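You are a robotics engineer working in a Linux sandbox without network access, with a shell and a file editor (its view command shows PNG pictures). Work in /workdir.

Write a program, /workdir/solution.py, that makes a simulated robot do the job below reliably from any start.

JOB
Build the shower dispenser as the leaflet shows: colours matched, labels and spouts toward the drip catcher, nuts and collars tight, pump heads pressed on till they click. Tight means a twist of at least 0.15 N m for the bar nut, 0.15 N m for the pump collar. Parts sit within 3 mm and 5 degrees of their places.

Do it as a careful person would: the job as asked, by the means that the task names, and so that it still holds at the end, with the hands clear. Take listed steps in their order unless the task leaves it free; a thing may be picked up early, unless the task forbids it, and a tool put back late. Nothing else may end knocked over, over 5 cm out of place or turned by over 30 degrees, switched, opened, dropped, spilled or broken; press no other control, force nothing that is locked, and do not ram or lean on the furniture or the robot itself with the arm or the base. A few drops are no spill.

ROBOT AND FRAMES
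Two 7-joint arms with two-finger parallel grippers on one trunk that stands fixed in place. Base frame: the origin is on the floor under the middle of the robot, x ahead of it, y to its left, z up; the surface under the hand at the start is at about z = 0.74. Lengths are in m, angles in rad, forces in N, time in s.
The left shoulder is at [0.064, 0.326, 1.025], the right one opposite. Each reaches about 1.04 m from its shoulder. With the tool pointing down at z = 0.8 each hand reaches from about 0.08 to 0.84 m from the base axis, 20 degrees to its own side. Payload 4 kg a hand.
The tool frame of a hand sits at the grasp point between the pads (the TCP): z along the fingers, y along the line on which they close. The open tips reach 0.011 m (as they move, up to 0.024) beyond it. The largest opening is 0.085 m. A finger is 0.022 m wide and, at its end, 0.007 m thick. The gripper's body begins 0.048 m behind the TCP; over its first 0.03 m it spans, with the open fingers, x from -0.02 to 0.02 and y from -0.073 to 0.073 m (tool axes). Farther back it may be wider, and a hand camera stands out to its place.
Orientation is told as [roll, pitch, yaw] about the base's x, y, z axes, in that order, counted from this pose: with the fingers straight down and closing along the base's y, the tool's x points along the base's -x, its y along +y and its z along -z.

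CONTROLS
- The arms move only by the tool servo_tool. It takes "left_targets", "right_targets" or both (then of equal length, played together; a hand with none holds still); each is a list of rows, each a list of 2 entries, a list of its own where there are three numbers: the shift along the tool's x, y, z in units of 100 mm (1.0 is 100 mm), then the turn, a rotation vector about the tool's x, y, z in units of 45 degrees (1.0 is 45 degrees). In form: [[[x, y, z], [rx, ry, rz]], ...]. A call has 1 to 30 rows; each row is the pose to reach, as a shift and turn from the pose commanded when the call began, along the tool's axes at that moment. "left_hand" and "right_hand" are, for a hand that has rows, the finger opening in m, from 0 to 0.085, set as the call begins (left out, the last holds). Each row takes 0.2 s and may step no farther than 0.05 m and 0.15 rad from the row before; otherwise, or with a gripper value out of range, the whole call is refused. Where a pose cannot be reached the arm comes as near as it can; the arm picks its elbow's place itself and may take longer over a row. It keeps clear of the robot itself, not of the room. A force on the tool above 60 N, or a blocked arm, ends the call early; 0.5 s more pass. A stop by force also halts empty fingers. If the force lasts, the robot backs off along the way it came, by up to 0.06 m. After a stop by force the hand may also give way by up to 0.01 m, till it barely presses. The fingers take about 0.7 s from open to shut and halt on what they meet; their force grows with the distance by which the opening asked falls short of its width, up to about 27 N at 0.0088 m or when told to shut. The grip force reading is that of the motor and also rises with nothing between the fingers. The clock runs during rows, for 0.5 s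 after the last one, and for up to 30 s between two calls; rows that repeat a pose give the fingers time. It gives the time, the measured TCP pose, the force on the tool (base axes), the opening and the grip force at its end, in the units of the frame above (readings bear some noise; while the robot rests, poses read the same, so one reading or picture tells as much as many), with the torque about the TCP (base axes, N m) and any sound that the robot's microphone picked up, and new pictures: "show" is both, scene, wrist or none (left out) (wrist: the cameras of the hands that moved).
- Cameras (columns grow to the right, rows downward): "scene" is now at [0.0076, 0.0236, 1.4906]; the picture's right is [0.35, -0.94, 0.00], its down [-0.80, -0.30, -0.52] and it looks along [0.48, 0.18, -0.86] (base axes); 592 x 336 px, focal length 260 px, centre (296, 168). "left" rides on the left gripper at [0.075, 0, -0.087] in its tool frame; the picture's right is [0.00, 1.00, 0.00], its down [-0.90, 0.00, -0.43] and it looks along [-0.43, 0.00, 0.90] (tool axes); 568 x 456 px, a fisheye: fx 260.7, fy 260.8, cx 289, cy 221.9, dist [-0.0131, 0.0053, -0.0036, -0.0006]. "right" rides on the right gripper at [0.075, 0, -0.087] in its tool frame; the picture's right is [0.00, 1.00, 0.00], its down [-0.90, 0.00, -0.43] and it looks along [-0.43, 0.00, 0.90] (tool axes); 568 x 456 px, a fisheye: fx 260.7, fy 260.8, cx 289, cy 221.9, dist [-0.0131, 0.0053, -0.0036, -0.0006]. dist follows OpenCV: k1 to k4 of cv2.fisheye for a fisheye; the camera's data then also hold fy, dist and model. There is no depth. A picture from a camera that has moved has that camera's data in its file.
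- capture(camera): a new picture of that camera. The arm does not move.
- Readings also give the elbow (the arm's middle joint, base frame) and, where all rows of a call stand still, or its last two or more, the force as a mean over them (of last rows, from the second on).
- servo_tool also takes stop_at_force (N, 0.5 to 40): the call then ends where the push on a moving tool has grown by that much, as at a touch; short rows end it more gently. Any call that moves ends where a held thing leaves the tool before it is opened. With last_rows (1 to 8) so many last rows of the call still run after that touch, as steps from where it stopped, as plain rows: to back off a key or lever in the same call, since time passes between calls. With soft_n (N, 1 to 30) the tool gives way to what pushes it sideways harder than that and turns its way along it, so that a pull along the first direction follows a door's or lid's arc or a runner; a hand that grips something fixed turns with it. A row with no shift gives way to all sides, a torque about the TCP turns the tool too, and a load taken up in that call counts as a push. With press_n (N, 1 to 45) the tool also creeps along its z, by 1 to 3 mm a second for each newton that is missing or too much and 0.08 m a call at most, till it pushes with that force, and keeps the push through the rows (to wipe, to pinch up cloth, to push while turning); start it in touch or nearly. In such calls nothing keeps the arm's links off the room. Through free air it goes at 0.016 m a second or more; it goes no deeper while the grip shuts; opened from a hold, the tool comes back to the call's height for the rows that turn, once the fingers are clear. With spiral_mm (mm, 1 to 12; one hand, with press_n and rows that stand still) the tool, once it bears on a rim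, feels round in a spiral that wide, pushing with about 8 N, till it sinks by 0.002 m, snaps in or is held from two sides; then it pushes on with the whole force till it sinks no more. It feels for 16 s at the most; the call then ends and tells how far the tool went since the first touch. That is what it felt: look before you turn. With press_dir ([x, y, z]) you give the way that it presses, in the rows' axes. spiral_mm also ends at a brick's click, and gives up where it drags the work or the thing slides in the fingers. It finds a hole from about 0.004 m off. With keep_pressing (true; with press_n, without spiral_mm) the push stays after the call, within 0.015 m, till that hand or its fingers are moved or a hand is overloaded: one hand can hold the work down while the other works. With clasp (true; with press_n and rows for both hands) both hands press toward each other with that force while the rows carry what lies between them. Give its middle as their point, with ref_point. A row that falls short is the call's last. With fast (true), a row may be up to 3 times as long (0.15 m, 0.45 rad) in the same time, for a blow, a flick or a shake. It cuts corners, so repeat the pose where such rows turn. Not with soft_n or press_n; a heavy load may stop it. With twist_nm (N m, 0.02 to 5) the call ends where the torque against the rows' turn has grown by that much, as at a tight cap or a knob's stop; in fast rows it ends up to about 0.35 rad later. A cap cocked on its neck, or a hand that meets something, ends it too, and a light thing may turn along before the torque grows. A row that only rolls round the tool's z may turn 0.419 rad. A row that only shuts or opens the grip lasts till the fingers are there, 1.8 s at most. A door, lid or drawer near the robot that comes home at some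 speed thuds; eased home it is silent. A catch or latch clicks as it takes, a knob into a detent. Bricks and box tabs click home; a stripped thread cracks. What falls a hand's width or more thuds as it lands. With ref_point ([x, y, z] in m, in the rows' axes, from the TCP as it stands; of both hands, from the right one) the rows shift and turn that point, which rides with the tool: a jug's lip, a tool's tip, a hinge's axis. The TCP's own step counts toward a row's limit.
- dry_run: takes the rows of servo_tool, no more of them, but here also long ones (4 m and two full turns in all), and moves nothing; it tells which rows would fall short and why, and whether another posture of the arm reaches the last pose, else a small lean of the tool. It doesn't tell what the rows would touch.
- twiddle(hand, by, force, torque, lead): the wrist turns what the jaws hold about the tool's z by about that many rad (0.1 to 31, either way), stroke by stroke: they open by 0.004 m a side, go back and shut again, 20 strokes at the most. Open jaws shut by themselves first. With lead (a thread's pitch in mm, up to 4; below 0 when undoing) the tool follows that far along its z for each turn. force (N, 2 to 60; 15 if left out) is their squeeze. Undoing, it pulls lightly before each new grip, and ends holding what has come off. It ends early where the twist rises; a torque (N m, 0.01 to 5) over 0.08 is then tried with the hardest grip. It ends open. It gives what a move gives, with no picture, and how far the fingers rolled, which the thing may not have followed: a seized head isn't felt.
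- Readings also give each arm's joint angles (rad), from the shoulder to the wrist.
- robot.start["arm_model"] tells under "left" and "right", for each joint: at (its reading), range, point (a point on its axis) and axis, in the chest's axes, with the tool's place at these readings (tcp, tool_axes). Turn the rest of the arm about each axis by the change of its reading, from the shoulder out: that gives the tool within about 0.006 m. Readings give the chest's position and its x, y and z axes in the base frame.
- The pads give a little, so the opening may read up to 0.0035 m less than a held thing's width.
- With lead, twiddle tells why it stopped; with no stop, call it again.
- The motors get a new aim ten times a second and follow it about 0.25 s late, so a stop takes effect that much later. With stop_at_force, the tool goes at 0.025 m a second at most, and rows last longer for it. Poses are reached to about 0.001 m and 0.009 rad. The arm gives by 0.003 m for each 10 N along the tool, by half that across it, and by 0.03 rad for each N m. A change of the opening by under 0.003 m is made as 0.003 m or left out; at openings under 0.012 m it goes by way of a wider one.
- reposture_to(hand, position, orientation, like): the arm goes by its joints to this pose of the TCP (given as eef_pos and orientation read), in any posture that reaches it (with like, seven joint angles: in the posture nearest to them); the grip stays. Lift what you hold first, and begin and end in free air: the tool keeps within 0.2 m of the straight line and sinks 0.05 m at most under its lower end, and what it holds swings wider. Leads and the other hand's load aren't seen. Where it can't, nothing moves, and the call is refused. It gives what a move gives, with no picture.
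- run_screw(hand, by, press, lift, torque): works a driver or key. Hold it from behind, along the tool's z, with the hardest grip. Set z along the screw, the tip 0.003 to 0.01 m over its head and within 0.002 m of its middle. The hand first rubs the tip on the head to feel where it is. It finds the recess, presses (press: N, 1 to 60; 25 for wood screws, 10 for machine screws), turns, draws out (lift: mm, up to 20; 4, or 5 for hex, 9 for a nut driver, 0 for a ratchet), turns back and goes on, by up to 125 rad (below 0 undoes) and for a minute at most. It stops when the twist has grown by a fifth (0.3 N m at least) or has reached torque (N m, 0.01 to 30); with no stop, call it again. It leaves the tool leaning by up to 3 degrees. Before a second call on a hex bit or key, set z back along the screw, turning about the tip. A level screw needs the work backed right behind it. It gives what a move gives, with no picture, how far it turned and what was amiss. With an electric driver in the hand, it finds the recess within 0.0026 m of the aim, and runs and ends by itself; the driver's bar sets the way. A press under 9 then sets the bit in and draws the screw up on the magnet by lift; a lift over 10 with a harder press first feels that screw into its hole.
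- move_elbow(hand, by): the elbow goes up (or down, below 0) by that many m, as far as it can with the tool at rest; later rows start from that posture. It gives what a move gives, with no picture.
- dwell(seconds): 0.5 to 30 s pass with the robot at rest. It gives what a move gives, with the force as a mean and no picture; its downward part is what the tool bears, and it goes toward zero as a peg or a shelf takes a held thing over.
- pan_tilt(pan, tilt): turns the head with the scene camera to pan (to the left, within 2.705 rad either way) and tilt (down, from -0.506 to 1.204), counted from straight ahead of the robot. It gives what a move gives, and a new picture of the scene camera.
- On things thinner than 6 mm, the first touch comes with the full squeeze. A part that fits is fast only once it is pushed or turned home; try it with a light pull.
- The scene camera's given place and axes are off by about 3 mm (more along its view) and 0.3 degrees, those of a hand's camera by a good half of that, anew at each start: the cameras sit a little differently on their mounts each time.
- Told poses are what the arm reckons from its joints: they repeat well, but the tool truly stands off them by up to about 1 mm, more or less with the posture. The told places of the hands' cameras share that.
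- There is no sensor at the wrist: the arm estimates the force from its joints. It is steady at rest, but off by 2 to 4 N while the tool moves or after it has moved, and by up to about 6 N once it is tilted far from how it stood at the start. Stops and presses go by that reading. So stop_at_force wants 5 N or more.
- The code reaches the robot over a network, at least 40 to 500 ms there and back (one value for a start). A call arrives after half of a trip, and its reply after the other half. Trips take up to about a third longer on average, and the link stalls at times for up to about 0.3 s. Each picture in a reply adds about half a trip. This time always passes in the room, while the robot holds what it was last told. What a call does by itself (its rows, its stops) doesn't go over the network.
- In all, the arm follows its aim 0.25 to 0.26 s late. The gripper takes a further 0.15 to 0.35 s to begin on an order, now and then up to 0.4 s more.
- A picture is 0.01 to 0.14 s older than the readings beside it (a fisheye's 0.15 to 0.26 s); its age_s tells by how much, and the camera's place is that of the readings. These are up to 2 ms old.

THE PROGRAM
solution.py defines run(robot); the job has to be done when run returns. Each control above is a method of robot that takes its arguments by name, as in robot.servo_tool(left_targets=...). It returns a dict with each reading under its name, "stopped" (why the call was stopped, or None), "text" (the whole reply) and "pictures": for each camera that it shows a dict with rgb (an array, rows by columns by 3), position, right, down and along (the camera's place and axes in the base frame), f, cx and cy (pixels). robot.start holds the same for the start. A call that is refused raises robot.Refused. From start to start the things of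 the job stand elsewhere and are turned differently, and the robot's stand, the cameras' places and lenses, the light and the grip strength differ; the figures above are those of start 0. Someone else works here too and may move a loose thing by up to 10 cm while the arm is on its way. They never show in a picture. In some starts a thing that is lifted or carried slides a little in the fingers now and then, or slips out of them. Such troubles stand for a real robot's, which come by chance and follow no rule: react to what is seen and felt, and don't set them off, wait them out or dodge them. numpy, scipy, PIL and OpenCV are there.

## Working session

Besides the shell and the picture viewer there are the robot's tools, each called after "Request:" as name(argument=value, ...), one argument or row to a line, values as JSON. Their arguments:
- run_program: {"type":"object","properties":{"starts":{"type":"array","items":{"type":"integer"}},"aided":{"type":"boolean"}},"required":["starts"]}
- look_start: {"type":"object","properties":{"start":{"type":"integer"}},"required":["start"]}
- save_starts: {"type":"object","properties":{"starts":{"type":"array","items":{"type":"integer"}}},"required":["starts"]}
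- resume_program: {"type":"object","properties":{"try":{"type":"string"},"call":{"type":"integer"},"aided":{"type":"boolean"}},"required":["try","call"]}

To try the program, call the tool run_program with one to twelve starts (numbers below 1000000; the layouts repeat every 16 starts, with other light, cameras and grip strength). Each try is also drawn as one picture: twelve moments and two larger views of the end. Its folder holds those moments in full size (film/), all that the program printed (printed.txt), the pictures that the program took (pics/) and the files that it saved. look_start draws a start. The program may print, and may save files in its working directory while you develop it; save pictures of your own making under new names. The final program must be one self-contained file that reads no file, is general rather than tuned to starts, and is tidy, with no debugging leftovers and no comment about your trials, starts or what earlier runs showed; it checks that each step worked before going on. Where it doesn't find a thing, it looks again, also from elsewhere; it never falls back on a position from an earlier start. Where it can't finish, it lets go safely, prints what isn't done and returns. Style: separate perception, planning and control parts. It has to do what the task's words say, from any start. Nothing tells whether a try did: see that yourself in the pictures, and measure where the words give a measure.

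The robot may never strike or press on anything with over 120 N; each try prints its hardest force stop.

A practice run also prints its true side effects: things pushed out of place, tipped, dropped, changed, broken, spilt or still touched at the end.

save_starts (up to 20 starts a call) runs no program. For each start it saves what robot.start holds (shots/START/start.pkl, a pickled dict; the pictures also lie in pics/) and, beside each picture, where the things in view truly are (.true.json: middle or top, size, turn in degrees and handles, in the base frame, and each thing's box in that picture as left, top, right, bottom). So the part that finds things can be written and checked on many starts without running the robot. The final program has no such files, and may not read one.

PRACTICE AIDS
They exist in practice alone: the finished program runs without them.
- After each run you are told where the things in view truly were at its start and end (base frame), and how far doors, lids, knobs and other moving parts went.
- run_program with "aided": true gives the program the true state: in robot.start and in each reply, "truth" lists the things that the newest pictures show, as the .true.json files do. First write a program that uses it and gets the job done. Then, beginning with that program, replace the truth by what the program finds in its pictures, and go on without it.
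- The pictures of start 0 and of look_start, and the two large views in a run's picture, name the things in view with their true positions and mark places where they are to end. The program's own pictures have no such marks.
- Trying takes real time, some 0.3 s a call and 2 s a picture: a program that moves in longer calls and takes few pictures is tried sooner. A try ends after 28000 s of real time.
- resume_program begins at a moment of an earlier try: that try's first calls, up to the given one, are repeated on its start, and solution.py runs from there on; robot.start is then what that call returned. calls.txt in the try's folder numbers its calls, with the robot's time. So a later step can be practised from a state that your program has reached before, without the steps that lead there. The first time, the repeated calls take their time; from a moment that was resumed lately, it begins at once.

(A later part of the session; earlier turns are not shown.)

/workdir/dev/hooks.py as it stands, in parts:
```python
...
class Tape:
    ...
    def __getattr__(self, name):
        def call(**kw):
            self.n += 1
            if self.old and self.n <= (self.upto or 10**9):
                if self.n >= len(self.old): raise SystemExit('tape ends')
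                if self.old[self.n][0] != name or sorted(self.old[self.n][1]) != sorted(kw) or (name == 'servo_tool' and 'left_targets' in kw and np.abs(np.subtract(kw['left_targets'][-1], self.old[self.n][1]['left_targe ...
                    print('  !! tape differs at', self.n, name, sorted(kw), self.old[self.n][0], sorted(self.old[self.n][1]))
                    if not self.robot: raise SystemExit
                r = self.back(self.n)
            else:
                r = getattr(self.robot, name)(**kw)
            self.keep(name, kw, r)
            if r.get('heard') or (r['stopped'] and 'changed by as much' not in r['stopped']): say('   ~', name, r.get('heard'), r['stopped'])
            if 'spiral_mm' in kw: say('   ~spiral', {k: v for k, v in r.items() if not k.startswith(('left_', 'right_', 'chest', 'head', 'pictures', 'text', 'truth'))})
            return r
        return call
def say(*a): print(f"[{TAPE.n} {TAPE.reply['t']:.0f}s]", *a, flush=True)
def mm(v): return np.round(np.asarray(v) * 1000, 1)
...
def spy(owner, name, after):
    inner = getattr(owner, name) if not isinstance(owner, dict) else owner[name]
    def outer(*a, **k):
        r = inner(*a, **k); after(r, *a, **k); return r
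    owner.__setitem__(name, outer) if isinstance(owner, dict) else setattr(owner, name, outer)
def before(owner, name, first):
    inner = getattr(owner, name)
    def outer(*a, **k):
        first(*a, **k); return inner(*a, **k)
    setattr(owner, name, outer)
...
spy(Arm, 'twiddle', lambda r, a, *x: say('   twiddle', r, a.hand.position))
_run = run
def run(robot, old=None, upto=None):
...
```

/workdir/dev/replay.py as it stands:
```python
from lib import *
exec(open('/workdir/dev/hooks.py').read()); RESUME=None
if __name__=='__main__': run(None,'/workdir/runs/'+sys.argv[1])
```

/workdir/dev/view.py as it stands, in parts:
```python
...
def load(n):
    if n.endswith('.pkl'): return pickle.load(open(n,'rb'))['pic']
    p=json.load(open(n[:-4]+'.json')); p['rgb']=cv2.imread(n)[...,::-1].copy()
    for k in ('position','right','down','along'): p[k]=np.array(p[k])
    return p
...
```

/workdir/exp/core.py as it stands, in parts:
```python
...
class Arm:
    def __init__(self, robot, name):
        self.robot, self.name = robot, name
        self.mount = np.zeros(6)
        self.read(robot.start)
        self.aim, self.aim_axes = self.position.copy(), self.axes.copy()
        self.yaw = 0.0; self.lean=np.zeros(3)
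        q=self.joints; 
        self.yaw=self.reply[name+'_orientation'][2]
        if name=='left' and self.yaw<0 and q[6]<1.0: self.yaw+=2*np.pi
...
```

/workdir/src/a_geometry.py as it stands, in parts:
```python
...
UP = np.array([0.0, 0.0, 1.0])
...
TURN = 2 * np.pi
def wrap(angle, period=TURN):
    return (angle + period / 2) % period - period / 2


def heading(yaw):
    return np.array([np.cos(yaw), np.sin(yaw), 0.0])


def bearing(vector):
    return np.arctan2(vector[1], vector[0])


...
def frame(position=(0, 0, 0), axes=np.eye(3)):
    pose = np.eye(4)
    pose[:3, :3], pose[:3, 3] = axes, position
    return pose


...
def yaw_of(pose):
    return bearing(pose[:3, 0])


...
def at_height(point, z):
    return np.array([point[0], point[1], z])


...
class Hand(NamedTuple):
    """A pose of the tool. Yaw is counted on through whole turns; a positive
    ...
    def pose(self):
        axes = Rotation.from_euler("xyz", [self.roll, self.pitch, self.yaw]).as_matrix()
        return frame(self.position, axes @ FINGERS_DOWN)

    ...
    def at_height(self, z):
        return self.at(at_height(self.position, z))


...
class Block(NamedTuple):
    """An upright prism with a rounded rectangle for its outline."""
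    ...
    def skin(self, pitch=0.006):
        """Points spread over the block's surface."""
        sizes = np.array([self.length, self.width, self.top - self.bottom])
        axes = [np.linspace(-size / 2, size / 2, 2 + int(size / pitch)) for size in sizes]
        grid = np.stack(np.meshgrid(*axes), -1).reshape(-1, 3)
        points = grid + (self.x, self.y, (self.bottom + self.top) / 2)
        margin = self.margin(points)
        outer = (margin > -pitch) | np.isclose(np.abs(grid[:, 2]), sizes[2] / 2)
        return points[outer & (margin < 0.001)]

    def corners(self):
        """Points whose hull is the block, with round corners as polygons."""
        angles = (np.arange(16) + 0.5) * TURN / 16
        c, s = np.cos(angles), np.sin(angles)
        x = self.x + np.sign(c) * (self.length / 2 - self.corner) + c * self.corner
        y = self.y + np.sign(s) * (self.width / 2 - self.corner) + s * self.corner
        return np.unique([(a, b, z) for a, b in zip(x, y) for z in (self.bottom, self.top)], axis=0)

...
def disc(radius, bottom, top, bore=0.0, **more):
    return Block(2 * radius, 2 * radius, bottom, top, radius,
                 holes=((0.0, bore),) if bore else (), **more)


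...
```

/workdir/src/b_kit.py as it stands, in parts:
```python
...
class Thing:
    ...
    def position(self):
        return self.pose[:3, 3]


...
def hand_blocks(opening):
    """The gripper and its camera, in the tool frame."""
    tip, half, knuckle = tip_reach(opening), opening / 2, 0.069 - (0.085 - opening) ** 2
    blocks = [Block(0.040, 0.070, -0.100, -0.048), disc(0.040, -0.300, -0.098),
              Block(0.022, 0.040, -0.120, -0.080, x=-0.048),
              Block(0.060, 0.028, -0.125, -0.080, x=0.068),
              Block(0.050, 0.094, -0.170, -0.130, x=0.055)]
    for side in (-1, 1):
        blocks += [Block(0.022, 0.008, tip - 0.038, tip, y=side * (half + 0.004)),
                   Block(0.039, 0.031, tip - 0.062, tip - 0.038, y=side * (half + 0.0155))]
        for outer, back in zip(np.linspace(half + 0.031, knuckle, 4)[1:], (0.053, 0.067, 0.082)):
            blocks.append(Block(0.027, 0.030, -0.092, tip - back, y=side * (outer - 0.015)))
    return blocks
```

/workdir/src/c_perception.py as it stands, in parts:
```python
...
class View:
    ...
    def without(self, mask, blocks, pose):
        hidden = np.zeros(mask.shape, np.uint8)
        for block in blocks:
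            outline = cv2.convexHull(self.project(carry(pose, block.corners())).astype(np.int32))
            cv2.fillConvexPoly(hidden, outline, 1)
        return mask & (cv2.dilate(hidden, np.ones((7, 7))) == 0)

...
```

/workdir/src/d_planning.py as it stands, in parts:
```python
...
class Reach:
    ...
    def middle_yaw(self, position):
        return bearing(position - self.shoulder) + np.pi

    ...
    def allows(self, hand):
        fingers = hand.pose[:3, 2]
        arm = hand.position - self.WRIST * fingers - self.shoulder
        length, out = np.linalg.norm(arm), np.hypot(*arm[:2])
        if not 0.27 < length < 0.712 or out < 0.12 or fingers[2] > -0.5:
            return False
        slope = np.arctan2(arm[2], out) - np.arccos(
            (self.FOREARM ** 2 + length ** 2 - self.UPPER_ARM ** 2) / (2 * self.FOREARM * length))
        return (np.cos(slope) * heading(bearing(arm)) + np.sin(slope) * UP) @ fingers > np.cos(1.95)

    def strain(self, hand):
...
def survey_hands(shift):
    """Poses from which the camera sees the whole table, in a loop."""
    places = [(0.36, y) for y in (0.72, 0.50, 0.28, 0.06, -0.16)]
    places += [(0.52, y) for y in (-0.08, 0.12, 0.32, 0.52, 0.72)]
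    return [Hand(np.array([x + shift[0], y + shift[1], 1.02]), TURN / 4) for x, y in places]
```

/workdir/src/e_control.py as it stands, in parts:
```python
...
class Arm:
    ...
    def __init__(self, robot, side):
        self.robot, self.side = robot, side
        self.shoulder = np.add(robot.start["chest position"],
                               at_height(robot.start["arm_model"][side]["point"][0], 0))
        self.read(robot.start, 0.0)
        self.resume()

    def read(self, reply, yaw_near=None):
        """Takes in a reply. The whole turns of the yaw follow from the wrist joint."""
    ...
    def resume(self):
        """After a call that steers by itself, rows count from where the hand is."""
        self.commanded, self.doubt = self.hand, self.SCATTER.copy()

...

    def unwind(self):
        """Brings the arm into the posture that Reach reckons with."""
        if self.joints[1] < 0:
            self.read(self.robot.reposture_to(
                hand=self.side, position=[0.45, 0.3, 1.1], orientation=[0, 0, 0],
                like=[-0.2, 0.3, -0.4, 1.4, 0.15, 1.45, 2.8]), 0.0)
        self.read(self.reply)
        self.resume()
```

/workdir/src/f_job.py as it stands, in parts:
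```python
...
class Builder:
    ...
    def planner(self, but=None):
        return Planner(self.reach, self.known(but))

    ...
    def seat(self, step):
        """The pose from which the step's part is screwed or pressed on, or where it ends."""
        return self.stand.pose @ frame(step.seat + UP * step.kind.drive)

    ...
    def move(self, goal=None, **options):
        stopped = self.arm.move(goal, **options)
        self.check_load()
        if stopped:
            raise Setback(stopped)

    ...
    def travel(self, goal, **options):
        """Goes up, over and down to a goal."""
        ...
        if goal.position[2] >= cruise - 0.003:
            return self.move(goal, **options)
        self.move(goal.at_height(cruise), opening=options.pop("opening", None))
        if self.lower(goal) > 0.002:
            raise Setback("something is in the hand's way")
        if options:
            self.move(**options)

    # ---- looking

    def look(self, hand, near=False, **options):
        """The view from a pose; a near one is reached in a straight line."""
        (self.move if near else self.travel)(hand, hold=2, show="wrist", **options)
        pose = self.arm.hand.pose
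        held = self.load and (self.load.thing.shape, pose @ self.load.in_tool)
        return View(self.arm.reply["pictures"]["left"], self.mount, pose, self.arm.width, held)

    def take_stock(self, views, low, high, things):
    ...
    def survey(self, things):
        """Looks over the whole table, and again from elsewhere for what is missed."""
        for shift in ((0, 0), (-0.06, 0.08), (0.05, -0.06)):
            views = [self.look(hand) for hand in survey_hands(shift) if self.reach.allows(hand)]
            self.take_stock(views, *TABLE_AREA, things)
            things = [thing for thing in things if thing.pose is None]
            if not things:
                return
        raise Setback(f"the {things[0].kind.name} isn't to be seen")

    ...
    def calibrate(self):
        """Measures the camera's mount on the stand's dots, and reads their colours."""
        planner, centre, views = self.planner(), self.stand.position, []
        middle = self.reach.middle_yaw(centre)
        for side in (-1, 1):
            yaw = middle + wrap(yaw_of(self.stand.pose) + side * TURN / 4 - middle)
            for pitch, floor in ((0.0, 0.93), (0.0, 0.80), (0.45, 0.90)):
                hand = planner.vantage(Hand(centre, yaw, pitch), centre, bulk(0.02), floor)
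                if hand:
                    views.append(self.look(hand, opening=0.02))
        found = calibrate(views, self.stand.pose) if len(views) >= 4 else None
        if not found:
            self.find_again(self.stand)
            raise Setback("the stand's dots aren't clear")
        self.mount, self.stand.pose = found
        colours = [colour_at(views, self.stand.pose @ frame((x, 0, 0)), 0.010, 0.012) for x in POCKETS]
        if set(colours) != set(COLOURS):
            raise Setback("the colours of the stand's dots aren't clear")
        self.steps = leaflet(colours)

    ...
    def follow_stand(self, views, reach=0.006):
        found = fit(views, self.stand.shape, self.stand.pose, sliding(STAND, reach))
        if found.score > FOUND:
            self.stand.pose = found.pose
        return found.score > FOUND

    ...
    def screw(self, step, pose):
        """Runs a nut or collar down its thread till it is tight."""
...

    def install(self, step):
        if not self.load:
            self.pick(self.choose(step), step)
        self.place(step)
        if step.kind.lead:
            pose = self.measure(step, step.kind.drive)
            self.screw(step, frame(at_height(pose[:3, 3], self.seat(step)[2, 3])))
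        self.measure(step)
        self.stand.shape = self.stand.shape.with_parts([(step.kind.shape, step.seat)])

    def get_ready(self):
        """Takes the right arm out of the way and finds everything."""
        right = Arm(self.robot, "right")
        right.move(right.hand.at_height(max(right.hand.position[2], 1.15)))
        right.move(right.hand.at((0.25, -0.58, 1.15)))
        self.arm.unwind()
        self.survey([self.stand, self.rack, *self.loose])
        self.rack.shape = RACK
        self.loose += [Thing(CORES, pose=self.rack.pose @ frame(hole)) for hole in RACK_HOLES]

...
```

View /tmp/a.png

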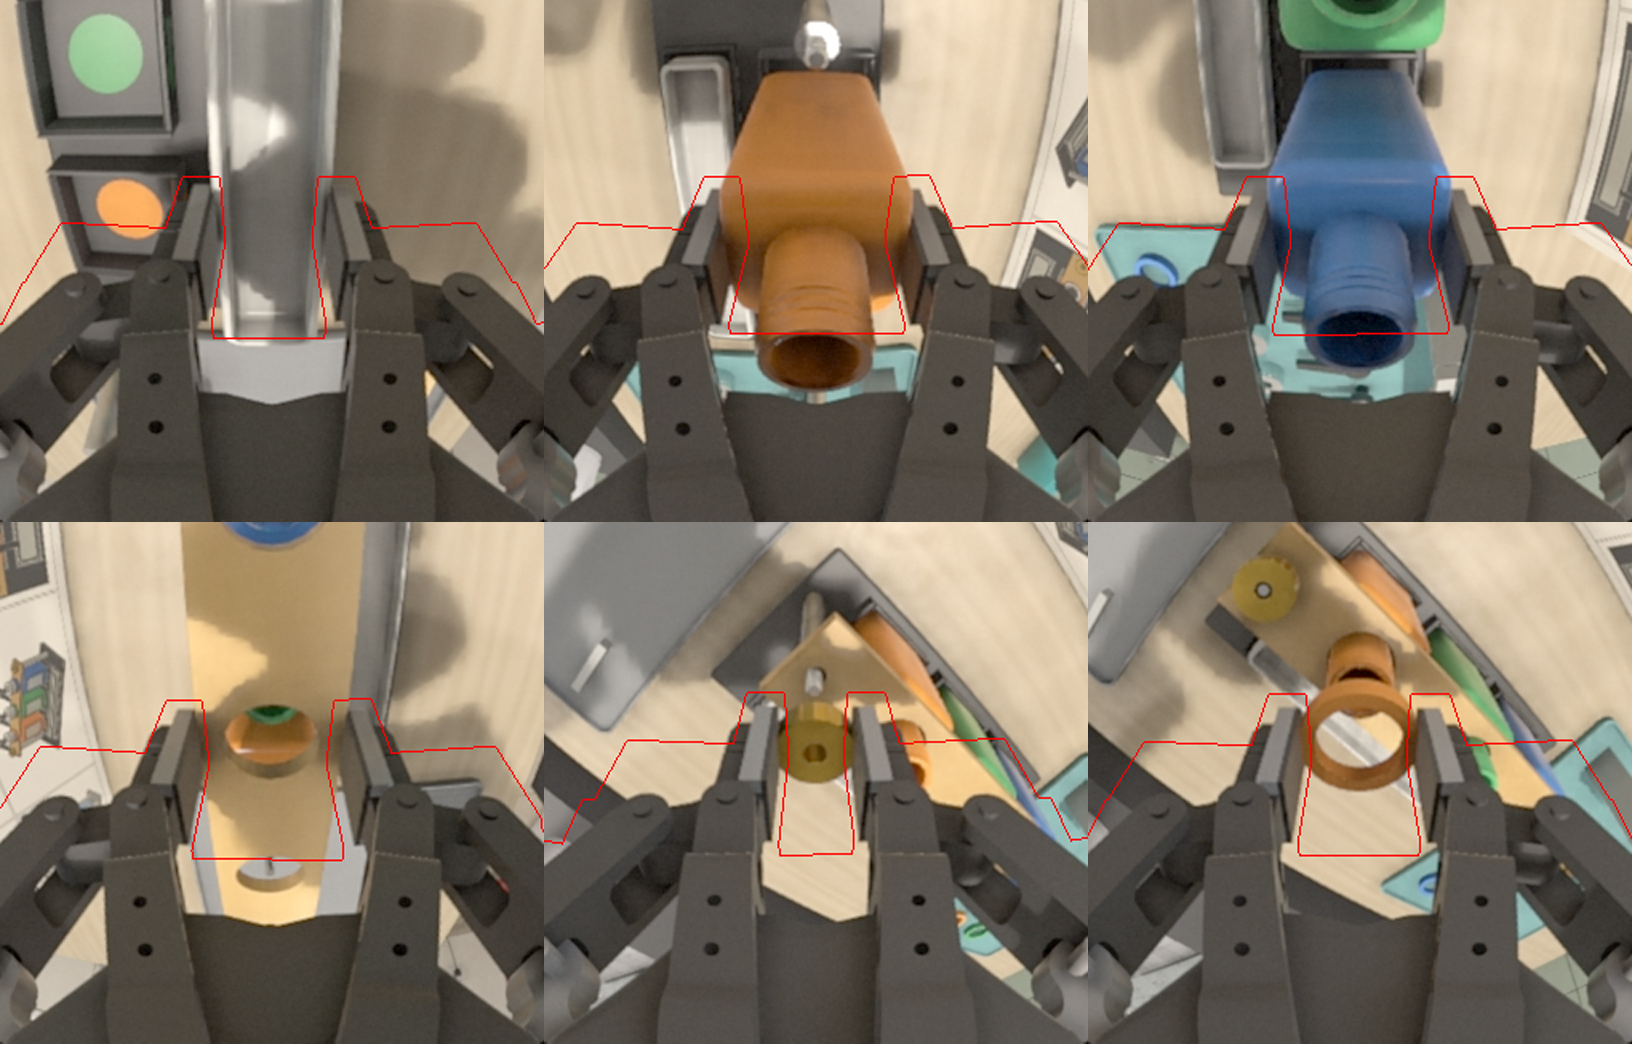

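```bash
cd /workdir; python3 - <<'E'
import re
def sub(f,a,b):
    s=open(f).read(); assert s.count(a)==1,(f,a,s.count(a)); open(f,'w').write(s.replace(a,b))
sub('src/a_geometry.py',"        return points[outer & (margin < 0.001)]","        return np.vstack([points[outer & (margin < 0.001)], self.corners()])")
sub('src/b_kit.py',"""    blocks = [Block(0.040, 0.070, -0.100, -0.048), disc(0.040, -0.300, -0.098),
""","""    blocks = [Block(0.016, 0.070, -0.055, -0.048), Block(0.040, 0.070, -0.100, -0.055),
              disc(0.040, -0.300, -0.098),
""")
sub('src/c_perception.py',"np.ones((7, 7))","np.ones((5, 5))")
sub('src/d_planning.py',"""        slope = np.arctan2(arm[2], out) - np.arccos(
            (self.FOREARM ** 2 + length ** 2 - self.UPPER_ARM ** 2) / (2 * self.FOREARM * length))
        return (np.cos(slope) * heading(bearing(arm)) + np.sin(slope) * UP) @ fingers > np.cos(1.95)
""","""        rise, gap = np.arctan2(arm[2], out), (self.UPPER_ARM ** 2 - self.FOREARM ** 2) / length
        upper_slope = rise + np.arccos((length + gap) / (2 * self.UPPER_ARM))
        fore_slope = rise - np.arccos((length - gap) / (2 * self.FOREARM))
        forearm = np.cos(fore_slope) * heading(bearing(arm)) + np.sin(fore_slope) * UP
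        return upper_slope < 1.62 and forearm @ fingers > np.cos(1.95)
""")
sub('src/d_planning.py',"places = [(0.36, y) for y in (0.72, 0.50, 0.28, 0.06, -0.16)]","places = [(0.36, 0.72), (0.37, 0.50), (0.39, 0.28), (0.36, 0.06), (0.36, -0.16)]")
sub('src/f_job.py',"((0, 0), (-0.06, 0.08), (0.05, -0.06))","((0, 0), (0, 0.10), (0.05, -0.06))")
s=open('src/f_job.py').read()
a=s.index("        planner, centre, views = self.planner(), self.stand.position, []"); b=s.index("        found = calibrate(views, self.stand.pose)")
s=s[:a]+"""        high, low = calibration_hands(self.reach, self.stand.pose)
        views = [self.look(hand) for hand in high]
        if self.follow_stand(views, 0.008):
            self.travel(low[0])
            views += [self.look(hand, near=True) for hand in low]
"""+s[b:].replace("if len(views) >= 4 else None","if len(views) > len(high) else None")
s=s.replace("""    def install(self, step):
        if not self.load:
""","""    def install(self, step):
        if not self.load:
            self.untangle()
""").replace("""    # ---- looking
""","""    def untangle(self):
        \"\"\"Puts the arm right if it has swung over into another posture.\"\"\"
        if self.arm.tangled():
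            self.move(self.arm.commanded.at_height(max(self.arm.hand.position[2], 1.02)))
            self.arm.unwind()

    # ---- looking
""").replace("        self.arm.unwind()\n        self.survey","        self.untangle()\n        self.survey").replace("""            self.screw(step, frame(at_height(pose[:3, 3], self.seat(step)[2, 3])))""","""            pose = self.seat(step) if pose is None else pose
            self.screw(step, frame(at_height(pose[:3, 3], self.seat(step)[2, 3])))""")
open('src/f_job.py','w').write(s)
open('src/d_planning.py','a').write('''

def calibration_hands(reach, stand):
    """High and low poses for the open hand, with the camera all round the stand."""
    centre, along = stand[:3, 3], stand[:3, 0]
    middle = reach.middle_yaw(centre)
    across = middle + wrap(yaw_of(stand) + TURN / 4 - middle, np.pi)
    diagonals = middle + wrap(yaw_of(stand) - middle, TURN / 4) + (np.arange(4) - 1.5) * TURN / 4
    high = [Hand(centre + side * 0.08 * along + 0.06 * heading(across) + 0.17 * UP, across)
            for side in (-1, 1)]
    high += [Hand(centre + 0.21 * UP, yaw) for yaw in diagonals]
    return ([hand for hand in high if reach.allows(hand)],
            [Hand(centre + 0.07 * UP, yaw) for yaw in diagonals[::-1]])
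''')
s=open('src/e_control.py').read()
a=s.index("    def unwind(self):")
s=s[:a]+'''    def tangled(self):
        return self.joints[1] < 0 or max(abs(self.joints[0]), abs(self.joints[2])) > 1.7

    def unwind(self):
        """Brings the arm into the posture that Reach reckons with."""
        self.read(self.robot.reposture_to(
            hand=self.side, position=[0.45, 0.3, 1.1], orientation=[0, 0, 0],
            like=[-0.2, 0.3, -0.4, 1.4, 0.15, 1.45, 2.8]))
        self.resume()
'''
s=s.replace("        self.read(robot.start, 0.0)\n","        self.read(robot.start)\n")
open('src/e_control.py','w').write(s)
s=open('dev/hooks.py').read()
s=s.replace("def say(*a): print(f\"[{TAPE.n} {TAPE.reply['t']:.0f}s]\", *a, flush=True)","""_print = print
def print(*a, **k):
    if not TAPE.robot: return _print(*a, **k)
    with open('log.txt', 'a') as f: _print(*a, file=f)
    if not str(a[0]).startswith('[') and not str(a[0]).startswith('Trying'): _print(*a)
def say(*a): print(f"[{TAPE.n} {TAPE.reply['t']:.0f}s]", *a)
def note(tag, **k):
    if TAPE.robot:
        with open('notes.pkl', 'ab') as f: pickle.dump((tag, TAPE.n, k), f)""")
s=s.replace("{k: v for k, v in r.items() if not k.startswith(('left_', 'right_', 'chest', 'head', 'pictures', 'text', 'truth'))}","r.get('the left tool went since the first touch')")
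s=s.replace("_run = run","""before(Builder, 'check_grip', lambda b, view: note('grip', kind=b.load.thing.kind.name, in_tool=b.load.in_tool, mount=b.mount))
_run = run""")
open('dev/hooks.py','w').write(s)
open('dev/extra.py','w').write('''
def _ref(r, b, t, step):
    b.move(hold=1, show='wrist'); note('ref', kind=t.kind.name, in_tool=b.load.in_tool, mount=b.mount)
spy(Builder, 'pick', _ref)
''')
E
grep -n "def read" -A14 src/e_control.py; dev/build
```

```text
25:    def read(self, reply, yaw_near=None):
26-        """Takes in a reply. The whole turns of the yaw follow from the wrist joint."""
27-        self.reply = reply
28-        self.joints = reply[f"{self.side}_joint angles"]
29-        self.width = reply[f"{self.side}_grip_width"]
30-        self.force = np.array(reply[f"{self.side}_ft_force"])
31-        position = np.array(reply[f"{self.side}_eef_pos"])
32-        roll, pitch, yaw = reply[f"{self.side}_orientation"]
33-        if yaw_near is None:
34-            yaw_near = bearing(position - self.shoulder) + np.pi - self.joints[6]
35-        self.hand = Hand(position, yaw_near + wrap(yaw - yaw_near), pitch, roll)
36-
37-    def resume(self):
38-        """After a call that steers by itself, rows count from where the hand is."""
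39-        self.commanded, self.doubt = self.hand, self.SCATTER.copy()
```

Request:
run_program(
  starts=[32,33,34,35,37,38,39,40],
  aided=true,
)

```text
start 32: the program ran to its end; ended at 400 s after 127 calls; force stops 0; side effects: pd flask1 is still touched; picture: runs/022_start32/film.png
truly, at the start (base frame, m): dispenser stand middle [0.419, 0.262, 0.804], turned 69.0 degrees; drip catcher middle [0.416, 0.569, 0.753], turned -90.0 degrees; locking bar middle [0.341, 0.569, 0.76], turned -90.0 degrees; shampoo flask middle [0.506, 0.484, 0.808], turned -90.0 degrees; marker ring middle [0.327, -0.02, 0.748], turned -90.0 degrees; pump core middle [0.545, 0.02, 0.812], turned -90.0 degrees; conditioner flask middle [0.506, 0.654, 0.808], turned -90.0 degrees; marker ring middle [0.327, -0.085, 0.748], turned -90.0 degrees; pump core middle [0.545, -0.05, 0.812], turned -90.0 degrees; shower gel flask middle [0.506, 0.569, 0.808], turned -90.0 degrees; marker ring middle [0.327, 0.045, 0.748], turned -90.0 degrees; pump core middle [0.545, -0.12, 0.812], turned -90.0 degrees; bar nut middle [0.327, -0.148, 0.75], turned -90.0 degrees; bar nut middle [0.392, -0.148, 0.75], turned -90.0 degrees; pump collar middle [0.392, 0.045, 0.753], turned -90.0 degrees; pump head middle [0.46, 0.012, 0.755], turned -90.0 degrees
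truly, at the end (base frame, m): dispenser stand middle [0.419, 0.262, 0.804], turned 69.0 degrees; drip catcher middle [0.454, 0.25, 0.761], turned -111.0 degrees; locking bar middle [0.341, 0.569, 0.76], turned -90.0 degrees; shampoo flask middle [0.368, 0.204, 0.816], turned 69.0 degrees; marker ring middle [0.327, -0.02, 0.748], turned -90.0 degrees; pump core middle [0.545, 0.02, 0.812], turned -90.0 degrees; conditioner flask middle [0.394, 0.269, 0.991], turned 70.0 degrees; marker ring middle [0.327, -0.085, 0.748], turned -90.0 degrees; pump core middle [0.545, -0.05, 0.812], turned -90.0 degrees; shower gel flask middle [0.506, 0.569, 0.808], turned -90.0 degrees; marker ring middle [0.327, 0.045, 0.748], turned -90.0 degrees; pump core middle [0.545, -0.12, 0.812], turned -90.0 degrees; bar nut middle [0.327, -0.148, 0.75], turned -90.0 degrees; bar nut middle [0.392, -0.148, 0.75], turned -90.0 degrees; pump collar middle [0.392, 0.045, 0.753], turned -90.0 degrees; pump head middle [0.46, 0.012, 0.755], turned -90.0 degrees
Stopped: the flask doesn't go onto its seat. Not done: green flask, blue flask, middle bar, left nut, right nut, orange ring, green ring, blue ring, left pump core, middle pump core, right pump core, left collar, middle collar, right collar, left pump head, middle pump head, right pump head.

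start 33: the program ran to its end; ended at 1802 s after 467 calls; force stops 0; side effects: none; picture: runs/022_start33/film.png
truly, at the start (base frame, m): dispenser stand middle [0.45, 0.269, 0.804], turned -23.0 degrees; drip catcher middle [0.419, 0.622, 0.753], turned -88.0 degrees; locking bar middle [0.344, 0.619, 0.76], turned -88.0 degrees; shampoo flask middle [0.512, 0.54, 0.808], turned -88.0 degrees; marker ring middle [0.327, 0.03, 0.748], turned -90.0 degrees; pump core middle [0.545, 0.07, 0.812], turned -90.0 degrees; conditioner flask middle [0.506, 0.71, 0.808], turned -88.0 degrees; marker ring middle [0.327, -0.035, 0.748], turned -90.0 degrees; pump core middle [0.545, 0.0, 0.812], turned -90.0 degrees; shower gel flask middle [0.509, 0.625, 0.808], turned -88.0 degrees; marker ring middle [0.327, 0.095, 0.748], turned -90.0 degrees; pump core middle [0.545, -0.07, 0.812], turned -90.0 degrees; bar nut middle [0.327, -0.098, 0.75], turned -90.0 degrees; bar nut middle [0.392, -0.098, 0.75], turned -90.0 degrees; pump collar middle [0.392, 0.095, 0.753], turned -90.0 degrees; pump head middle [0.46, 0.062, 0.755], turned -90.0 degrees
truly, at the end (base frame, m): dispenser stand middle [0.45, 0.272, 0.804], turned -23.0 degrees; drip catcher middle [0.437, 0.239, 0.761], turned 157.0 degrees; locking bar middle [0.46, 0.297, 0.853], turned 157.0 degrees; shampoo flask middle [0.395, 0.324, 0.816], turned -23.0 degrees; marker ring middle [0.395, 0.323, 0.861], turned 38.0 degrees; pump core middle [0.395, 0.324, 0.844], turned -68.0 degrees; conditioner flask middle [0.46, 0.297, 0.816], turned -22.0 degrees; marker ring middle [0.461, 0.297, 0.861], turned -23.0 degrees; pump core middle [0.461, 0.297, 0.844], turned -64.0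 degrees; shower gel flask middle [0.527, 0.267, 0.816], turned -23.0 degrees; marker ring middle [0.528, 0.267, 0.861], turned -69.0 degrees; pump core middle [0.527, 0.267, 0.844], turned -59.0 degrees; bar nut middle [0.348, 0.344, 0.863], turned -74.0 degrees; bar nut middle [0.573, 0.249, 0.863], turned -60.0 degrees; pump collar middle [0.46, 0.297, 0.876], turned -97.0 degrees; pump head middle [0.52, 0.249, 0.914], turned -23.0 degrees

start 34: the program ran to its end; ended at 393 s after 130 calls; force stops 0; side effects: pd flask1 is still touched; picture: runs/022_start34/film.png
truly, at the start (base frame, m): dispenser stand middle [0.507, 0.106, 0.804], turned -101.0 degrees; drip catcher middle [0.465, 0.42, 0.753], turned -90.0 degrees; locking bar middle [0.39, 0.42, 0.76], turned -90.0 degrees; shampoo flask middle [0.555, 0.335, 0.808], turned -90.0 degrees; marker ring middle [0.377, -0.17, 0.748], turned -90.0 degrees; pump core middle [0.595, -0.13, 0.812], turned -90.0 degrees; conditioner flask middle [0.555, 0.505, 0.808], turned -90.0 degrees; marker ring middle [0.377, -0.235, 0.748], turned -90.0 degrees; pump core middle [0.595, -0.2, 0.812], turned -90.0 degrees; shower gel flask middle [0.555, 0.42, 0.808], turned -90.0 degrees; marker ring middle [0.377, -0.105, 0.748], turned -90.0 degrees; pump core middle [0.595, -0.27, 0.812], turned -90.0 degrees; bar nut middle [0.377, -0.298, 0.75], turned -90.0 degrees; bar nut middle [0.442, -0.298, 0.75], turned -90.0 degrees; pump collar middle [0.442, -0.105, 0.753], turned -90.0 degrees; pump head middle [0.51, -0.138, 0.755], turned -90.0 degrees
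truly, at the end (base frame, m): dispenser stand middle [0.507, 0.106, 0.804], turned -101.0 degrees; drip catcher middle [0.471, 0.112, 0.761], turned 79.0 degrees; locking bar middle [0.39, 0.42, 0.76], turned -90.0 degrees; shampoo flask middle [0.547, 0.171, 0.816], turned -102.0 degrees; marker ring middle [0.377, -0.17, 0.748], turned -90.0 degrees; pump core middle [0.595, -0.13, 0.812], turned -90.0 degrees; conditioner flask middle [0.534, 0.101, 0.989], turned -103.0 degrees; marker ring middle [0.377, -0.235, 0.748], turned -90.0 degrees; pump core middle [0.595, -0.2, 0.812], turned -90.0 degrees; shower gel flask middle [0.555, 0.42, 0.808], turned -90.0 degrees; marker ring middle [0.377, -0.105, 0.748], turned -90.0 degrees; pump core middle [0.595, -0.27, 0.812], turned -90.0 degrees; bar nut middle [0.377, -0.298, 0.75], turned -90.0 degrees; bar nut middle [0.442, -0.298, 0.75], turned -90.0 degrees; pump collar middle [0.442, -0.105, 0.753], turned -90.0 degrees; pump head middle [0.51, -0.138, 0.755], turned -90.0 degrees
Stopped: the flask doesn't go onto its seat. Not done: green flask, blue flask, middle bar, left nut, right nut, orange ring, green ring, blue ring, left pump core, middle pump core, right pump core, left collar, middle collar, right collar, left pump head, middle pump head, right pump head.

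start 35: the program ran to its end; ended at 399 s after 136 calls; force stops 0; side effects: pd flask1 is still touched; picture: runs/022_start35/film.png
truly, at the start (base frame, m): dispenser stand middle [0.449, 0.211, 0.804], turned 44.0 degrees; drip catcher middle [0.407, 0.554, 0.753], turned 92.0 degrees; locking bar middle [0.34, 0.52, 0.76], turned -90.0 degrees; shampoo flask middle [0.505, 0.435, 0.808], turned -90.0 degrees; marker ring middle [0.336, -0.056, 0.748], turned -90.0 degrees; pump core middle [0.554, -0.016, 0.812], turned -90.0 degrees; conditioner flask middle [0.505, 0.605, 0.808], turned -90.0 degrees; marker ring middle [0.336, -0.121, 0.748], turned -90.0 degrees; pump core middle [0.554, -0.086, 0.812], turned -90.0 degrees; shower gel flask middle [0.505, 0.52, 0.808], turned -90.0 degrees; marker ring middle [0.336, 0.009, 0.748], turned -90.0 degrees; pump core middle [0.554, -0.156, 0.812], turned -90.0 degrees; bar nut middle [0.336, -0.184, 0.75], turned -90.0 degrees; bar nut middle [0.401, -0.184, 0.75], turned -90.0 degrees; pump collar middle [0.401, 0.009, 0.753], turned -90.0 degrees; pump head middle [0.469, -0.024, 0.755], turned -90.0 degrees
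truly, at the end (base frame, m): dispenser stand middle [0.449, 0.21, 0.804], turned 44.0 degrees; drip catcher middle [0.474, 0.184, 0.761], turned 44.0 degrees; locking bar middle [0.34, 0.52, 0.76], turned -90.0 degrees; shampoo flask middle [0.378, 0.18, 0.816], turned 45.0 degrees; marker ring middle [0.336, -0.056, 0.748], turned -90.0 degrees; pump core middle [0.554, -0.016, 0.812], turned -90.0 degrees; conditioner flask middle [0.429, 0.232, 0.996], turned 42.0 degrees; marker ring middle [0.336, -0.121, 0.748], turned -90.0 degrees; pump core middle [0.554, -0.086, 0.812], turned -90.0 degrees; shower gel flask middle [0.505, 0.52, 0.808], turned -90.0 degrees; marker ring middle [0.336, 0.009, 0.748], turned -90.0 degrees; pump core middle [0.554, -0.156, 0.812], turned -90.0 degrees; bar nut middle [0.336, -0.184, 0.75], turned -90.0 degrees; bar nut middle [0.401, -0.184, 0.75], turned -90.0 degrees; pump collar middle [0.401, 0.009, 0.753], turned -90.0 degrees; pump head middle [0.469, -0.024, 0.755], turned -90.0 degrees
Stopped: the flask doesn't go onto its seat. Not done: green flask, blue flask, middle bar, left nut, right nut, orange ring, green ring, blue ring, left pump core, middle pump core, right pump core, left collar, middle collar, right collar, left pump head, middle pump head, right pump head.

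start 37: the program ran to its end; ended at 1732 s after 488 calls; force stops 0; side effects: none; picture: runs/022_start37/film.png
truly, at the start (base frame, m): dispenser stand middle [0.463, 0.141, 0.804], turned -153.0 degrees; drip catcher middle [0.468, 0.455, 0.753], turned -90.0 degrees; locking bar middle [0.393, 0.455, 0.76], turned -90.0 degrees; shampoo flask middle [0.559, 0.371, 0.808], turned -90.0 degrees; marker ring middle [0.377, -0.12, 0.748], turned -90.0 degrees; pump core middle [0.595, -0.08, 0.812], turned -90.0 degrees; conditioner flask middle [0.558, 0.541, 0.808], turned -90.0 degrees; marker ring middle [0.377, -0.185, 0.748], turned -90.0 degrees; pump core middle [0.595, -0.15, 0.812], turned -90.0 degrees; shower gel flask middle [0.558, 0.456, 0.808], turned -90.0 degrees; marker ring middle [0.377, -0.055, 0.748], turned -90.0 degrees; pump core middle [0.595, -0.22, 0.812], turned -90.0 degrees; bar nut middle [0.377, -0.248, 0.75], turned -90.0 degrees; bar nut middle [0.442, -0.248, 0.75], turned -90.0 degrees; pump collar middle [0.442, -0.055, 0.753], turned -90.0 degrees; pump head middle [0.51, -0.088, 0.755], turned -90.0 degrees
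truly, at the end (base frame, m): dispenser stand middle [0.463, 0.141, 0.804], turned -153.0 degrees; drip catcher middle [0.447, 0.174, 0.761], turned -153.0 degrees; locking bar middle [0.476, 0.117, 0.853], turned -154.0 degrees; shampoo flask middle [0.541, 0.149, 0.816], turned -153.0 degrees; marker ring middle [0.54, 0.149, 0.861], turned -19.0 degrees; pump core middle [0.54, 0.149, 0.844], turned -64.0 degrees; conditioner flask middle [0.476, 0.117, 0.816], turned -153.0 degrees; marker ring middle [0.477, 0.117, 0.861], turned -63.0 degrees; pump core middle [0.476, 0.117, 0.844], turned -82.0 degrees; shower gel flask middle [0.412, 0.085, 0.816], turned -153.0 degrees; marker ring middle [0.411, 0.085, 0.861], turned -33.0 degrees; pump core middle [0.411, 0.085, 0.844], turned -79.0 degrees; bar nut middle [0.585, 0.171, 0.863], turned -13.0 degrees; bar nut middle [0.366, 0.062, 0.863], turned -41.0 degrees; pump collar middle [0.541, 0.149, 0.876], turned -100.0 degrees; pump head middle [0.467, 0.134, 0.914], turned -153.0 degrees

start 38: the program ran to its end; ended at 1798 s after 485 calls; force stops 0; side effects: none; picture: runs/022_start38/film.png
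truly, at the start (base frame, m): dispenser stand middle [0.484, 0.226, 0.804], turned 11.0 degrees; drip catcher middle [0.467, 0.542, 0.753], turned -86.0 degrees; locking bar middle [0.393, 0.537, 0.76], turned -86.0 degrees; shampoo flask middle [0.563, 0.464, 0.808], turned -86.0 degrees; marker ring middle [0.376, -0.073, 0.748], turned -87.0 degrees; pump core middle [0.591, -0.02, 0.812], turned -87.0 degrees; conditioner flask middle [0.551, 0.634, 0.808], turned -86.0 degrees; marker ring middle [0.38, -0.137, 0.748], turned -87.0 degrees; pump core middle [0.595, -0.09, 0.812], turned -87.0 degrees; shower gel flask middle [0.557, 0.549, 0.808], turned -86.0 degrees; marker ring middle [0.372, -0.008, 0.748], turned -87.0 degrees; pump core middle [0.599, -0.16, 0.812], turned -87.0 degrees; bar nut middle [0.383, -0.2, 0.75], turned -87.0 degrees; bar nut middle [0.448, -0.197, 0.75], turned -87.0 degrees; pump collar middle [0.437, -0.004, 0.753], turned -87.0 degrees; pump head middle [0.506, -0.033, 0.755], turned -87.0 degrees
truly, at the end (base frame, m): dispenser stand middle [0.484, 0.225, 0.804], turned 10.0 degrees; drip catcher middle [0.49, 0.19, 0.761], turned -170.0 degrees; locking bar middle [0.478, 0.252, 0.853], turned -170.0 degrees; shampoo flask middle [0.408, 0.24, 0.816], turned 10.0 degrees; marker ring middle [0.407, 0.24, 0.861], turned -50.0 degrees; pump core middle [0.408, 0.24, 0.844], turned -80.0 degrees; conditioner flask middle [0.479, 0.252, 0.816], turned 12.0 degrees; marker ring middle [0.479, 0.252, 0.861], turned -19.0 degrees; pump core middle [0.479, 0.251, 0.844], turned -48.0 degrees; shower gel flask middle [0.55, 0.265, 0.816], turned 11.0 degrees; marker ring middle [0.55, 0.265, 0.861], turned -48.0 degrees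; pump core middle [0.551, 0.265, 0.844], turned -48.0 degrees; bar nut middle [0.359, 0.231, 0.863], turned -48.0 degrees; bar nut middle [0.6, 0.273, 0.863], turned -69.0 degrees; pump collar middle [0.408, 0.24, 0.876], turned -67.0 degrees; pump head middle [0.505, -0.031, 0.754], turned -86.0 degrees
Stopped: the pump head has moved. Not done: middle pump head, right pump head.

start 39: the program ran to its end; ended at 1715 s after 480 calls; force stops 0; side effects: none; picture: runs/022_start39/film.png
truly, at the start (base frame, m): dispenser stand middle [0.436, 0.308, 0.804], turned -92.0 degrees; drip catcher middle [0.425, 0.651, 0.753], turned -89.0 degrees; locking bar middle [0.35, 0.649, 0.76], turned -89.0 degrees; shampoo flask middle [0.516, 0.568, 0.808], turned -89.0 degrees; marker ring middle [0.327, 0.03, 0.748], turned -90.0 degrees; pump core middle [0.545, 0.07, 0.812], turned -90.0 degrees; conditioner flask middle [0.513, 0.738, 0.808], turned -89.0 degrees; marker ring middle [0.327, -0.035, 0.748], turned -90.0 degrees; pump core middle [0.545, 0.0, 0.812], turned -90.0 degrees; shower gel flask middle [0.515, 0.653, 0.808], turned -89.0 degrees; marker ring middle [0.327, 0.095, 0.748], turned -90.0 degrees; pump core middle [0.545, -0.07, 0.812], turned -90.0 degrees; bar nut middle [0.327, -0.098, 0.75], turned -90.0 degrees; bar nut middle [0.392, -0.098, 0.75], turned -90.0 degrees; pump collar middle [0.392, 0.095, 0.753], turned -90.0 degrees; pump head middle [0.46, 0.062, 0.755], turned -90.0 degrees
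truly, at the end (base frame, m): dispenser stand middle [0.435, 0.308, 0.804], turned -92.0 degrees; drip catcher middle [0.399, 0.31, 0.761], turned 88.0 degrees; locking bar middle [0.462, 0.307, 0.853], turned 88.0 degrees; shampoo flask middle [0.465, 0.38, 0.816], turned -91.0 degrees; marker ring middle [0.465, 0.38, 0.861], turned 0.0 degrees; pump core middle [0.466, 0.379, 0.844], turned -48.0 degrees; conditioner flask middle [0.462, 0.308, 0.816], turned -92.0 degrees; marker ring middle [0.461, 0.308, 0.861], turned -32.0 degrees; pump core middle [0.461, 0.307, 0.844], turned -62.0 degrees; shower gel flask middle [0.46, 0.235, 0.816], turned -92.0 degrees; marker ring middle [0.46, 0.235, 0.861], turned -92.0 degrees; pump core middle [0.46, 0.235, 0.844], turned -62.0 degrees; bar nut middle [0.467, 0.429, 0.863], turned -5.0 degrees; bar nut middle [0.458, 0.186, 0.863], turned -130.0 degrees; pump collar middle [0.465, 0.38, 0.876], turned -53.0 degrees; pump head middle [0.446, 0.38, 0.909], turned -92.0 degrees

start 40: the program ran to its end; ended at 1201 s after 291 calls; force stops 0; side effects: pd ring1 is still touched; picture: runs/022_start40/film.png
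truly, at the start (base frame, m): dispenser stand middle [0.394, 0.202, 0.804], turned -169.0 degrees; drip catcher middle [0.367, 0.47, 0.753], turned -89.0 degrees; locking bar middle [0.292, 0.469, 0.76], turned -89.0 degrees; shampoo flask middle [0.459, 0.386, 0.808], turned -89.0 degrees; marker ring middle [0.281, -0.112, 0.748], turned -91.0 degrees; pump core middle [0.5, -0.076, 0.812], turned -91.0 degrees; conditioner flask middle [0.456, 0.556, 0.808], turned -89.0 degrees; marker ring middle [0.28, -0.177, 0.748], turned -91.0 degrees; pump core middle [0.498, -0.146, 0.812], turned -91.0 degrees; shower gel flask middle [0.457, 0.471, 0.808], turned -89.0 degrees; marker ring middle [0.282, -0.047, 0.748], turned -91.0 degrees; pump core middle [0.497, -0.216, 0.812], turned -91.0 degrees; bar nut middle [0.279, -0.24, 0.75], turned -91.0 degrees; bar nut middle [0.344, -0.241, 0.75], turned -91.0 degrees; pump collar middle [0.347, -0.048, 0.753], turned -91.0 degrees; pump head middle [0.414, -0.082, 0.755], turned -91.0 degrees
truly, at the end (base frame, m): dispenser stand middle [0.393, 0.204, 0.804], turned -169.0 degrees; drip catcher middle [0.385, 0.239, 0.761], turned -169.0 degrees; locking bar middle [0.398, 0.177, 0.853], turned -169.0 degrees; shampoo flask middle [0.469, 0.191, 0.816], turned -169.0 degrees; marker ring middle [0.469, 0.191, 0.861], turned -66.0 degrees; pump core middle [0.5, -0.076, 0.812], turned -91.0 degrees; conditioner flask middle [0.397, 0.178, 0.816], turned -169.0 degrees; marker ring middle [0.399, 0.175, 1.004], turned -19.0 degrees; pump core middle [0.499, -0.146, 0.812], turned -91.0 degrees; shower gel flask middle [0.327, 0.164, 0.816], turned -167.0 degrees; marker ring middle [0.282, -0.047, 0.748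], turned -91.0 degrees; pump core middle [0.497, -0.216, 0.812], turned -91.0 degrees; bar nut middle [0.517, 0.201, 0.863], turned -1.0 degrees; bar nut middle [0.278, 0.154, 0.863], turned -19.0 degrees; pump collar middle [0.347, -0.048, 0.753], turned -91.0 degrees; pump head middle [0.414, -0.082, 0.755], turned -91.0 degrees
Stopped: the ring doesn't go onto its seat. Not done: green ring, blue ring, left pump core, middle pump core, right pump core, left collar, middle collar, right collar, left pump head, middle pump head, right pump head.
```

```bash
cd /workdir; for s in 32 33 34 35 37 38 39 40; do echo "== $s"; grep -E "mount|Trying|~|found" runs/022_start$s/log.txt | grep -v "twiddle\|snap\|it sank" | cut -c1-130 | uniq; done
```

```text
== 32
[24 100s] mount [-0.4  0.3  0.5 -1.9  1.  -2.9] stand [0.3936 0.2715 0.74  ] 69.3
[63 196s]    ~spiral [0.0013, 0.0016, -0.0113]
[85 264s]    ~spiral [-0.0023, 0.0009, 0.0]
Trying again: the flask doesn't go onto its seat.
[95 298s]    ~spiral [0.0007, -0.0017, 0.0004]
Trying again: the flask doesn't go onto its seat.
[105 331s]    ~spiral [-0.0004, -0.0012, 0.0005]
Trying again: the flask doesn't go onto its seat.
[115 364s]    ~spiral [-0.0019, 0.0001, 0.0002]
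Trying again: the flask doesn't go onto its seat.
[125 397s]    ~spiral [-0.0013, 0.0002, 0.0003]
== 33
[25 110s] mount [-1.2 -0.7  0.1 -2.2  2.  -0. ] stand [0.4606 0.2946 0.7358] -23.0
[43 173s]    ~spiral [0.0007, 0.0002, -0.0024]
[68 250s]    ~spiral [-0.0022, 0.0035, -0.0015]
Trying again: the flask doesn't go onto its seat.
[78 277s]    ~spiral [-0.0059, 0.0014, -0.0143]
[101 339s]    ~spiral [-0.0028, 0.0015, -0.0121]
[125 398s]    ~spiral [0.0004, -0.0002, -0.0104]
Trying again: the pump core has moved.
[427 1709s]    ~spiral [0.0001, -0.0006, 0.0]
Trying again: the pump head doesn't go onto its seat.
[438 1741s]    ~spiral [0.0017, 0.0, -0.0041]
== 34
[24 95s] mount [ 1.  -1.5 -0.9 -5.2 -2.6 -2.6] stand [0.5338 0.0998 0.74  ] -100.9
[63 191s]    ~spiral [-0.0018, -0.003, -0.0113]
[87 257s]    ~spiral [0.0013, -0.0009, -0.0001]
Trying again: the flask doesn't go onto its seat.
[97 290s]    ~spiral [0.0015, -0.0008, 0.0]
Trying again: the flask doesn't go onto its seat.
[107 323s]    ~spiral [-0.0009, 0.0011, 0.0004]
Trying again: the flask doesn't go onto its seat.
[117 356s]    ~spiral [0.0005, 0.0015, 0.0006]
Trying again: the flask doesn't go onto its seat.
[128 390s]    ~spiral [0.0008, 0.0004, 0.0003]
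== 35
[24 96s] mount [ 0.5 -1.7 -1.  -1.5  2.   0.7] stand [0.4304 0.2298 0.7351] 44.1
[65 195s]    ~spiral [0.0008, 0.0021, -0.0116]
[80 229s]    ~ servo_tool thud stopped in row 4 (left hand): the held thing left the tool; the commanded pose is now the measured 
Trying again: the flask slipped out of the fingers.
[86 238s]    found flask green [0.5044 0.5875 0.7403] 76 0 0.87
[104 297s]    ~spiral [-0.0018, 0.0016, 0.0001]
Trying again: the flask doesn't go onto its seat.
[114 330s]    ~spiral [0.0004, 0.0016, -0.0002]
Trying again: the flask doesn't go onto its seat.
[124 363s]    ~spiral [-0.0019, 0.0009, 0.0005]
Trying again: the flask doesn't go onto its seat.
[134 396s]    ~spiral [-0.0008, 0.0007, 0.0004]
== 37
[24 96s] mount [-0.7  0.   0.8 -3.5  1.1  4.6] stand [0.4758 0.1161 0.7369] -153.5
[63 201s]    ~spiral [0.0006, 0.0015, 0.0002]
Trying again: the flask doesn't go onto its seat.
[73 235s]    ~spiral [-0.0043, -0.0022, -0.0112]
[95 299s]    ~spiral [-0.0018, -0.0016, -0.0004]
Trying again: the flask doesn't go onto its seat.
[105 319s]    ~spiral [-0.0018, 0.0002, -0.0114]
[127 373s]    ~spiral [-0.003, -0.0018, -0.0114]
Trying again: the nut has moved.
[182 669s]    found nut  [ 0.3757 -0.2549  0.7427] 0 0 0.90
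[258 1014s]    ~spiral [0.0039, 0.0009, -0.0014]
== 38
[25 97s] mount [-0.  -0.9 -1.2 -4.8  7.2 -3.1] stand [0.4802 0.2525 0.7357] 10.8
[43 142s]    ~spiral [-0.0035, 0.0004, -0.0051]
[68 214s]    ~spiral [-0.0021, -0.0007, -0.0005]
Trying again: the flask doesn't go onto its seat.
[78 247s]    ~spiral [-0.0003, 0.0013, 0.0004]
Trying again: the flask doesn't go onto its seat.
[87 269s]    ~spiral [-0.0052, 0.0, -0.0141]
[111 340s]    ~spiral [-0.001, -0.0005, 0.0]
[134 408s]    ~spiral [0.0008, 0.0003, 0.0002]
Trying again: the flask doesn't go onto its seat.
[145 443s]    ~spiral [0.0013, 0.0015, 0.0003]
Trying again: the flask doesn't go onto its seat.
[155 466s]    ~spiral [-0.0042, -0.0005, -0.0146]
[439 1677s]    ~spiral [0.0019, -0.0018, -0.0003]
Trying again: the pump head doesn't go onto its seat.
[449 1706s]    ~spiral [0.0003, -0.0006, 0.0]
Trying again: the pump head doesn't go onto its seat.
[461 1737s]    ~spiral [-0.0009, 0.0014, -0.0021]
Trying again: there is no room to grasp the pump head.
Trying again: the pump head has moved.
== 39
[25 101s] mount [-0.2 -1.7  0.3 -3.8  1.   1.3] stand [0.4621 0.3069 0.74  ] -92.1
[43 157s]    ~spiral [0.0003, 0.0012, -0.0046]
[67 211s]    ~spiral [0.0002, -0.0029, -0.0116]
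[91 275s]    ~spiral [0.0017, 0.0007, 0.0005]
Trying again: the flask doesn't go onto its seat.
[101 296s]    ~spiral [-0.0008, -0.0022, -0.0119]
[125 360s]    ~spiral [0.0, -0.0016, -0.0118]
[144 415s]    ~spiral [-0.0007, -0.0005, 0.0]
Trying again: the bar doesn't go onto its seat.
[419 1578s]    ~spiral [-0.0004, 0.0019, -0.0042]
[445 1644s]    ~spiral [-0.001, 0.0018, -0.0043]
[471 1700s]    ~spiral [0.0026, -0.0001, -0.0063]
== 40
[24 97s] mount [-0.5  0.4 -0.1 -1.3  3.4 -0.7] stand [0.3982 0.1752 0.7368] -169.0
[42 155s]    ~spiral [-0.0024, 0.0006, -0.0005]
[66 221s]    ~spiral [0.0013, 0.0006, 0.0006]
Trying again: the flask doesn't go onto its seat.
[77 248s]    ~spiral [-0.0068, -0.0033, -0.0104]
[99 312s]    ~spiral [-0.0018, 0.0008, -0.0003]
Trying again: the flask doesn't go onto its seat.
[109 346s]    ~spiral [0.001, 0.0013, 0.0004]
Trying again: the flask doesn't go onto its seat.
[119 372s]    ~spiral [-0.0064, -0.0013, -0.0109]
[141 436s]    ~spiral [-0.0011, -0.0011, -0.0002]
Trying again: the flask doesn't go onto its seat.
[151 470s]    ~spiral [-0.0008, -0.0006, 0.0]
[170 524s]    ~spiral [-0.0007, 0.0031, -0.03]
[257 1085s]    ~spiral [0.0015, -0.0017, 0.0]
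Trying again: the ring doesn't go onto its seat.
[265 1114s]    ~spiral [0.0019, -0.0019, 0.0]
Trying again: the ring doesn't go onto its seat.
[273 1142s]    ~spiral [0.0025, -0.0004, 0.0]
Trying again: the ring doesn't go onto its seat.
[281 1170s]    ~spiral [0.0011, 0.0022, -0.0002]
Trying again: the ring doesn't go onto its seat.
[289 1198s]    ~spiral [0.0023, -0.0022, 0.0]
```

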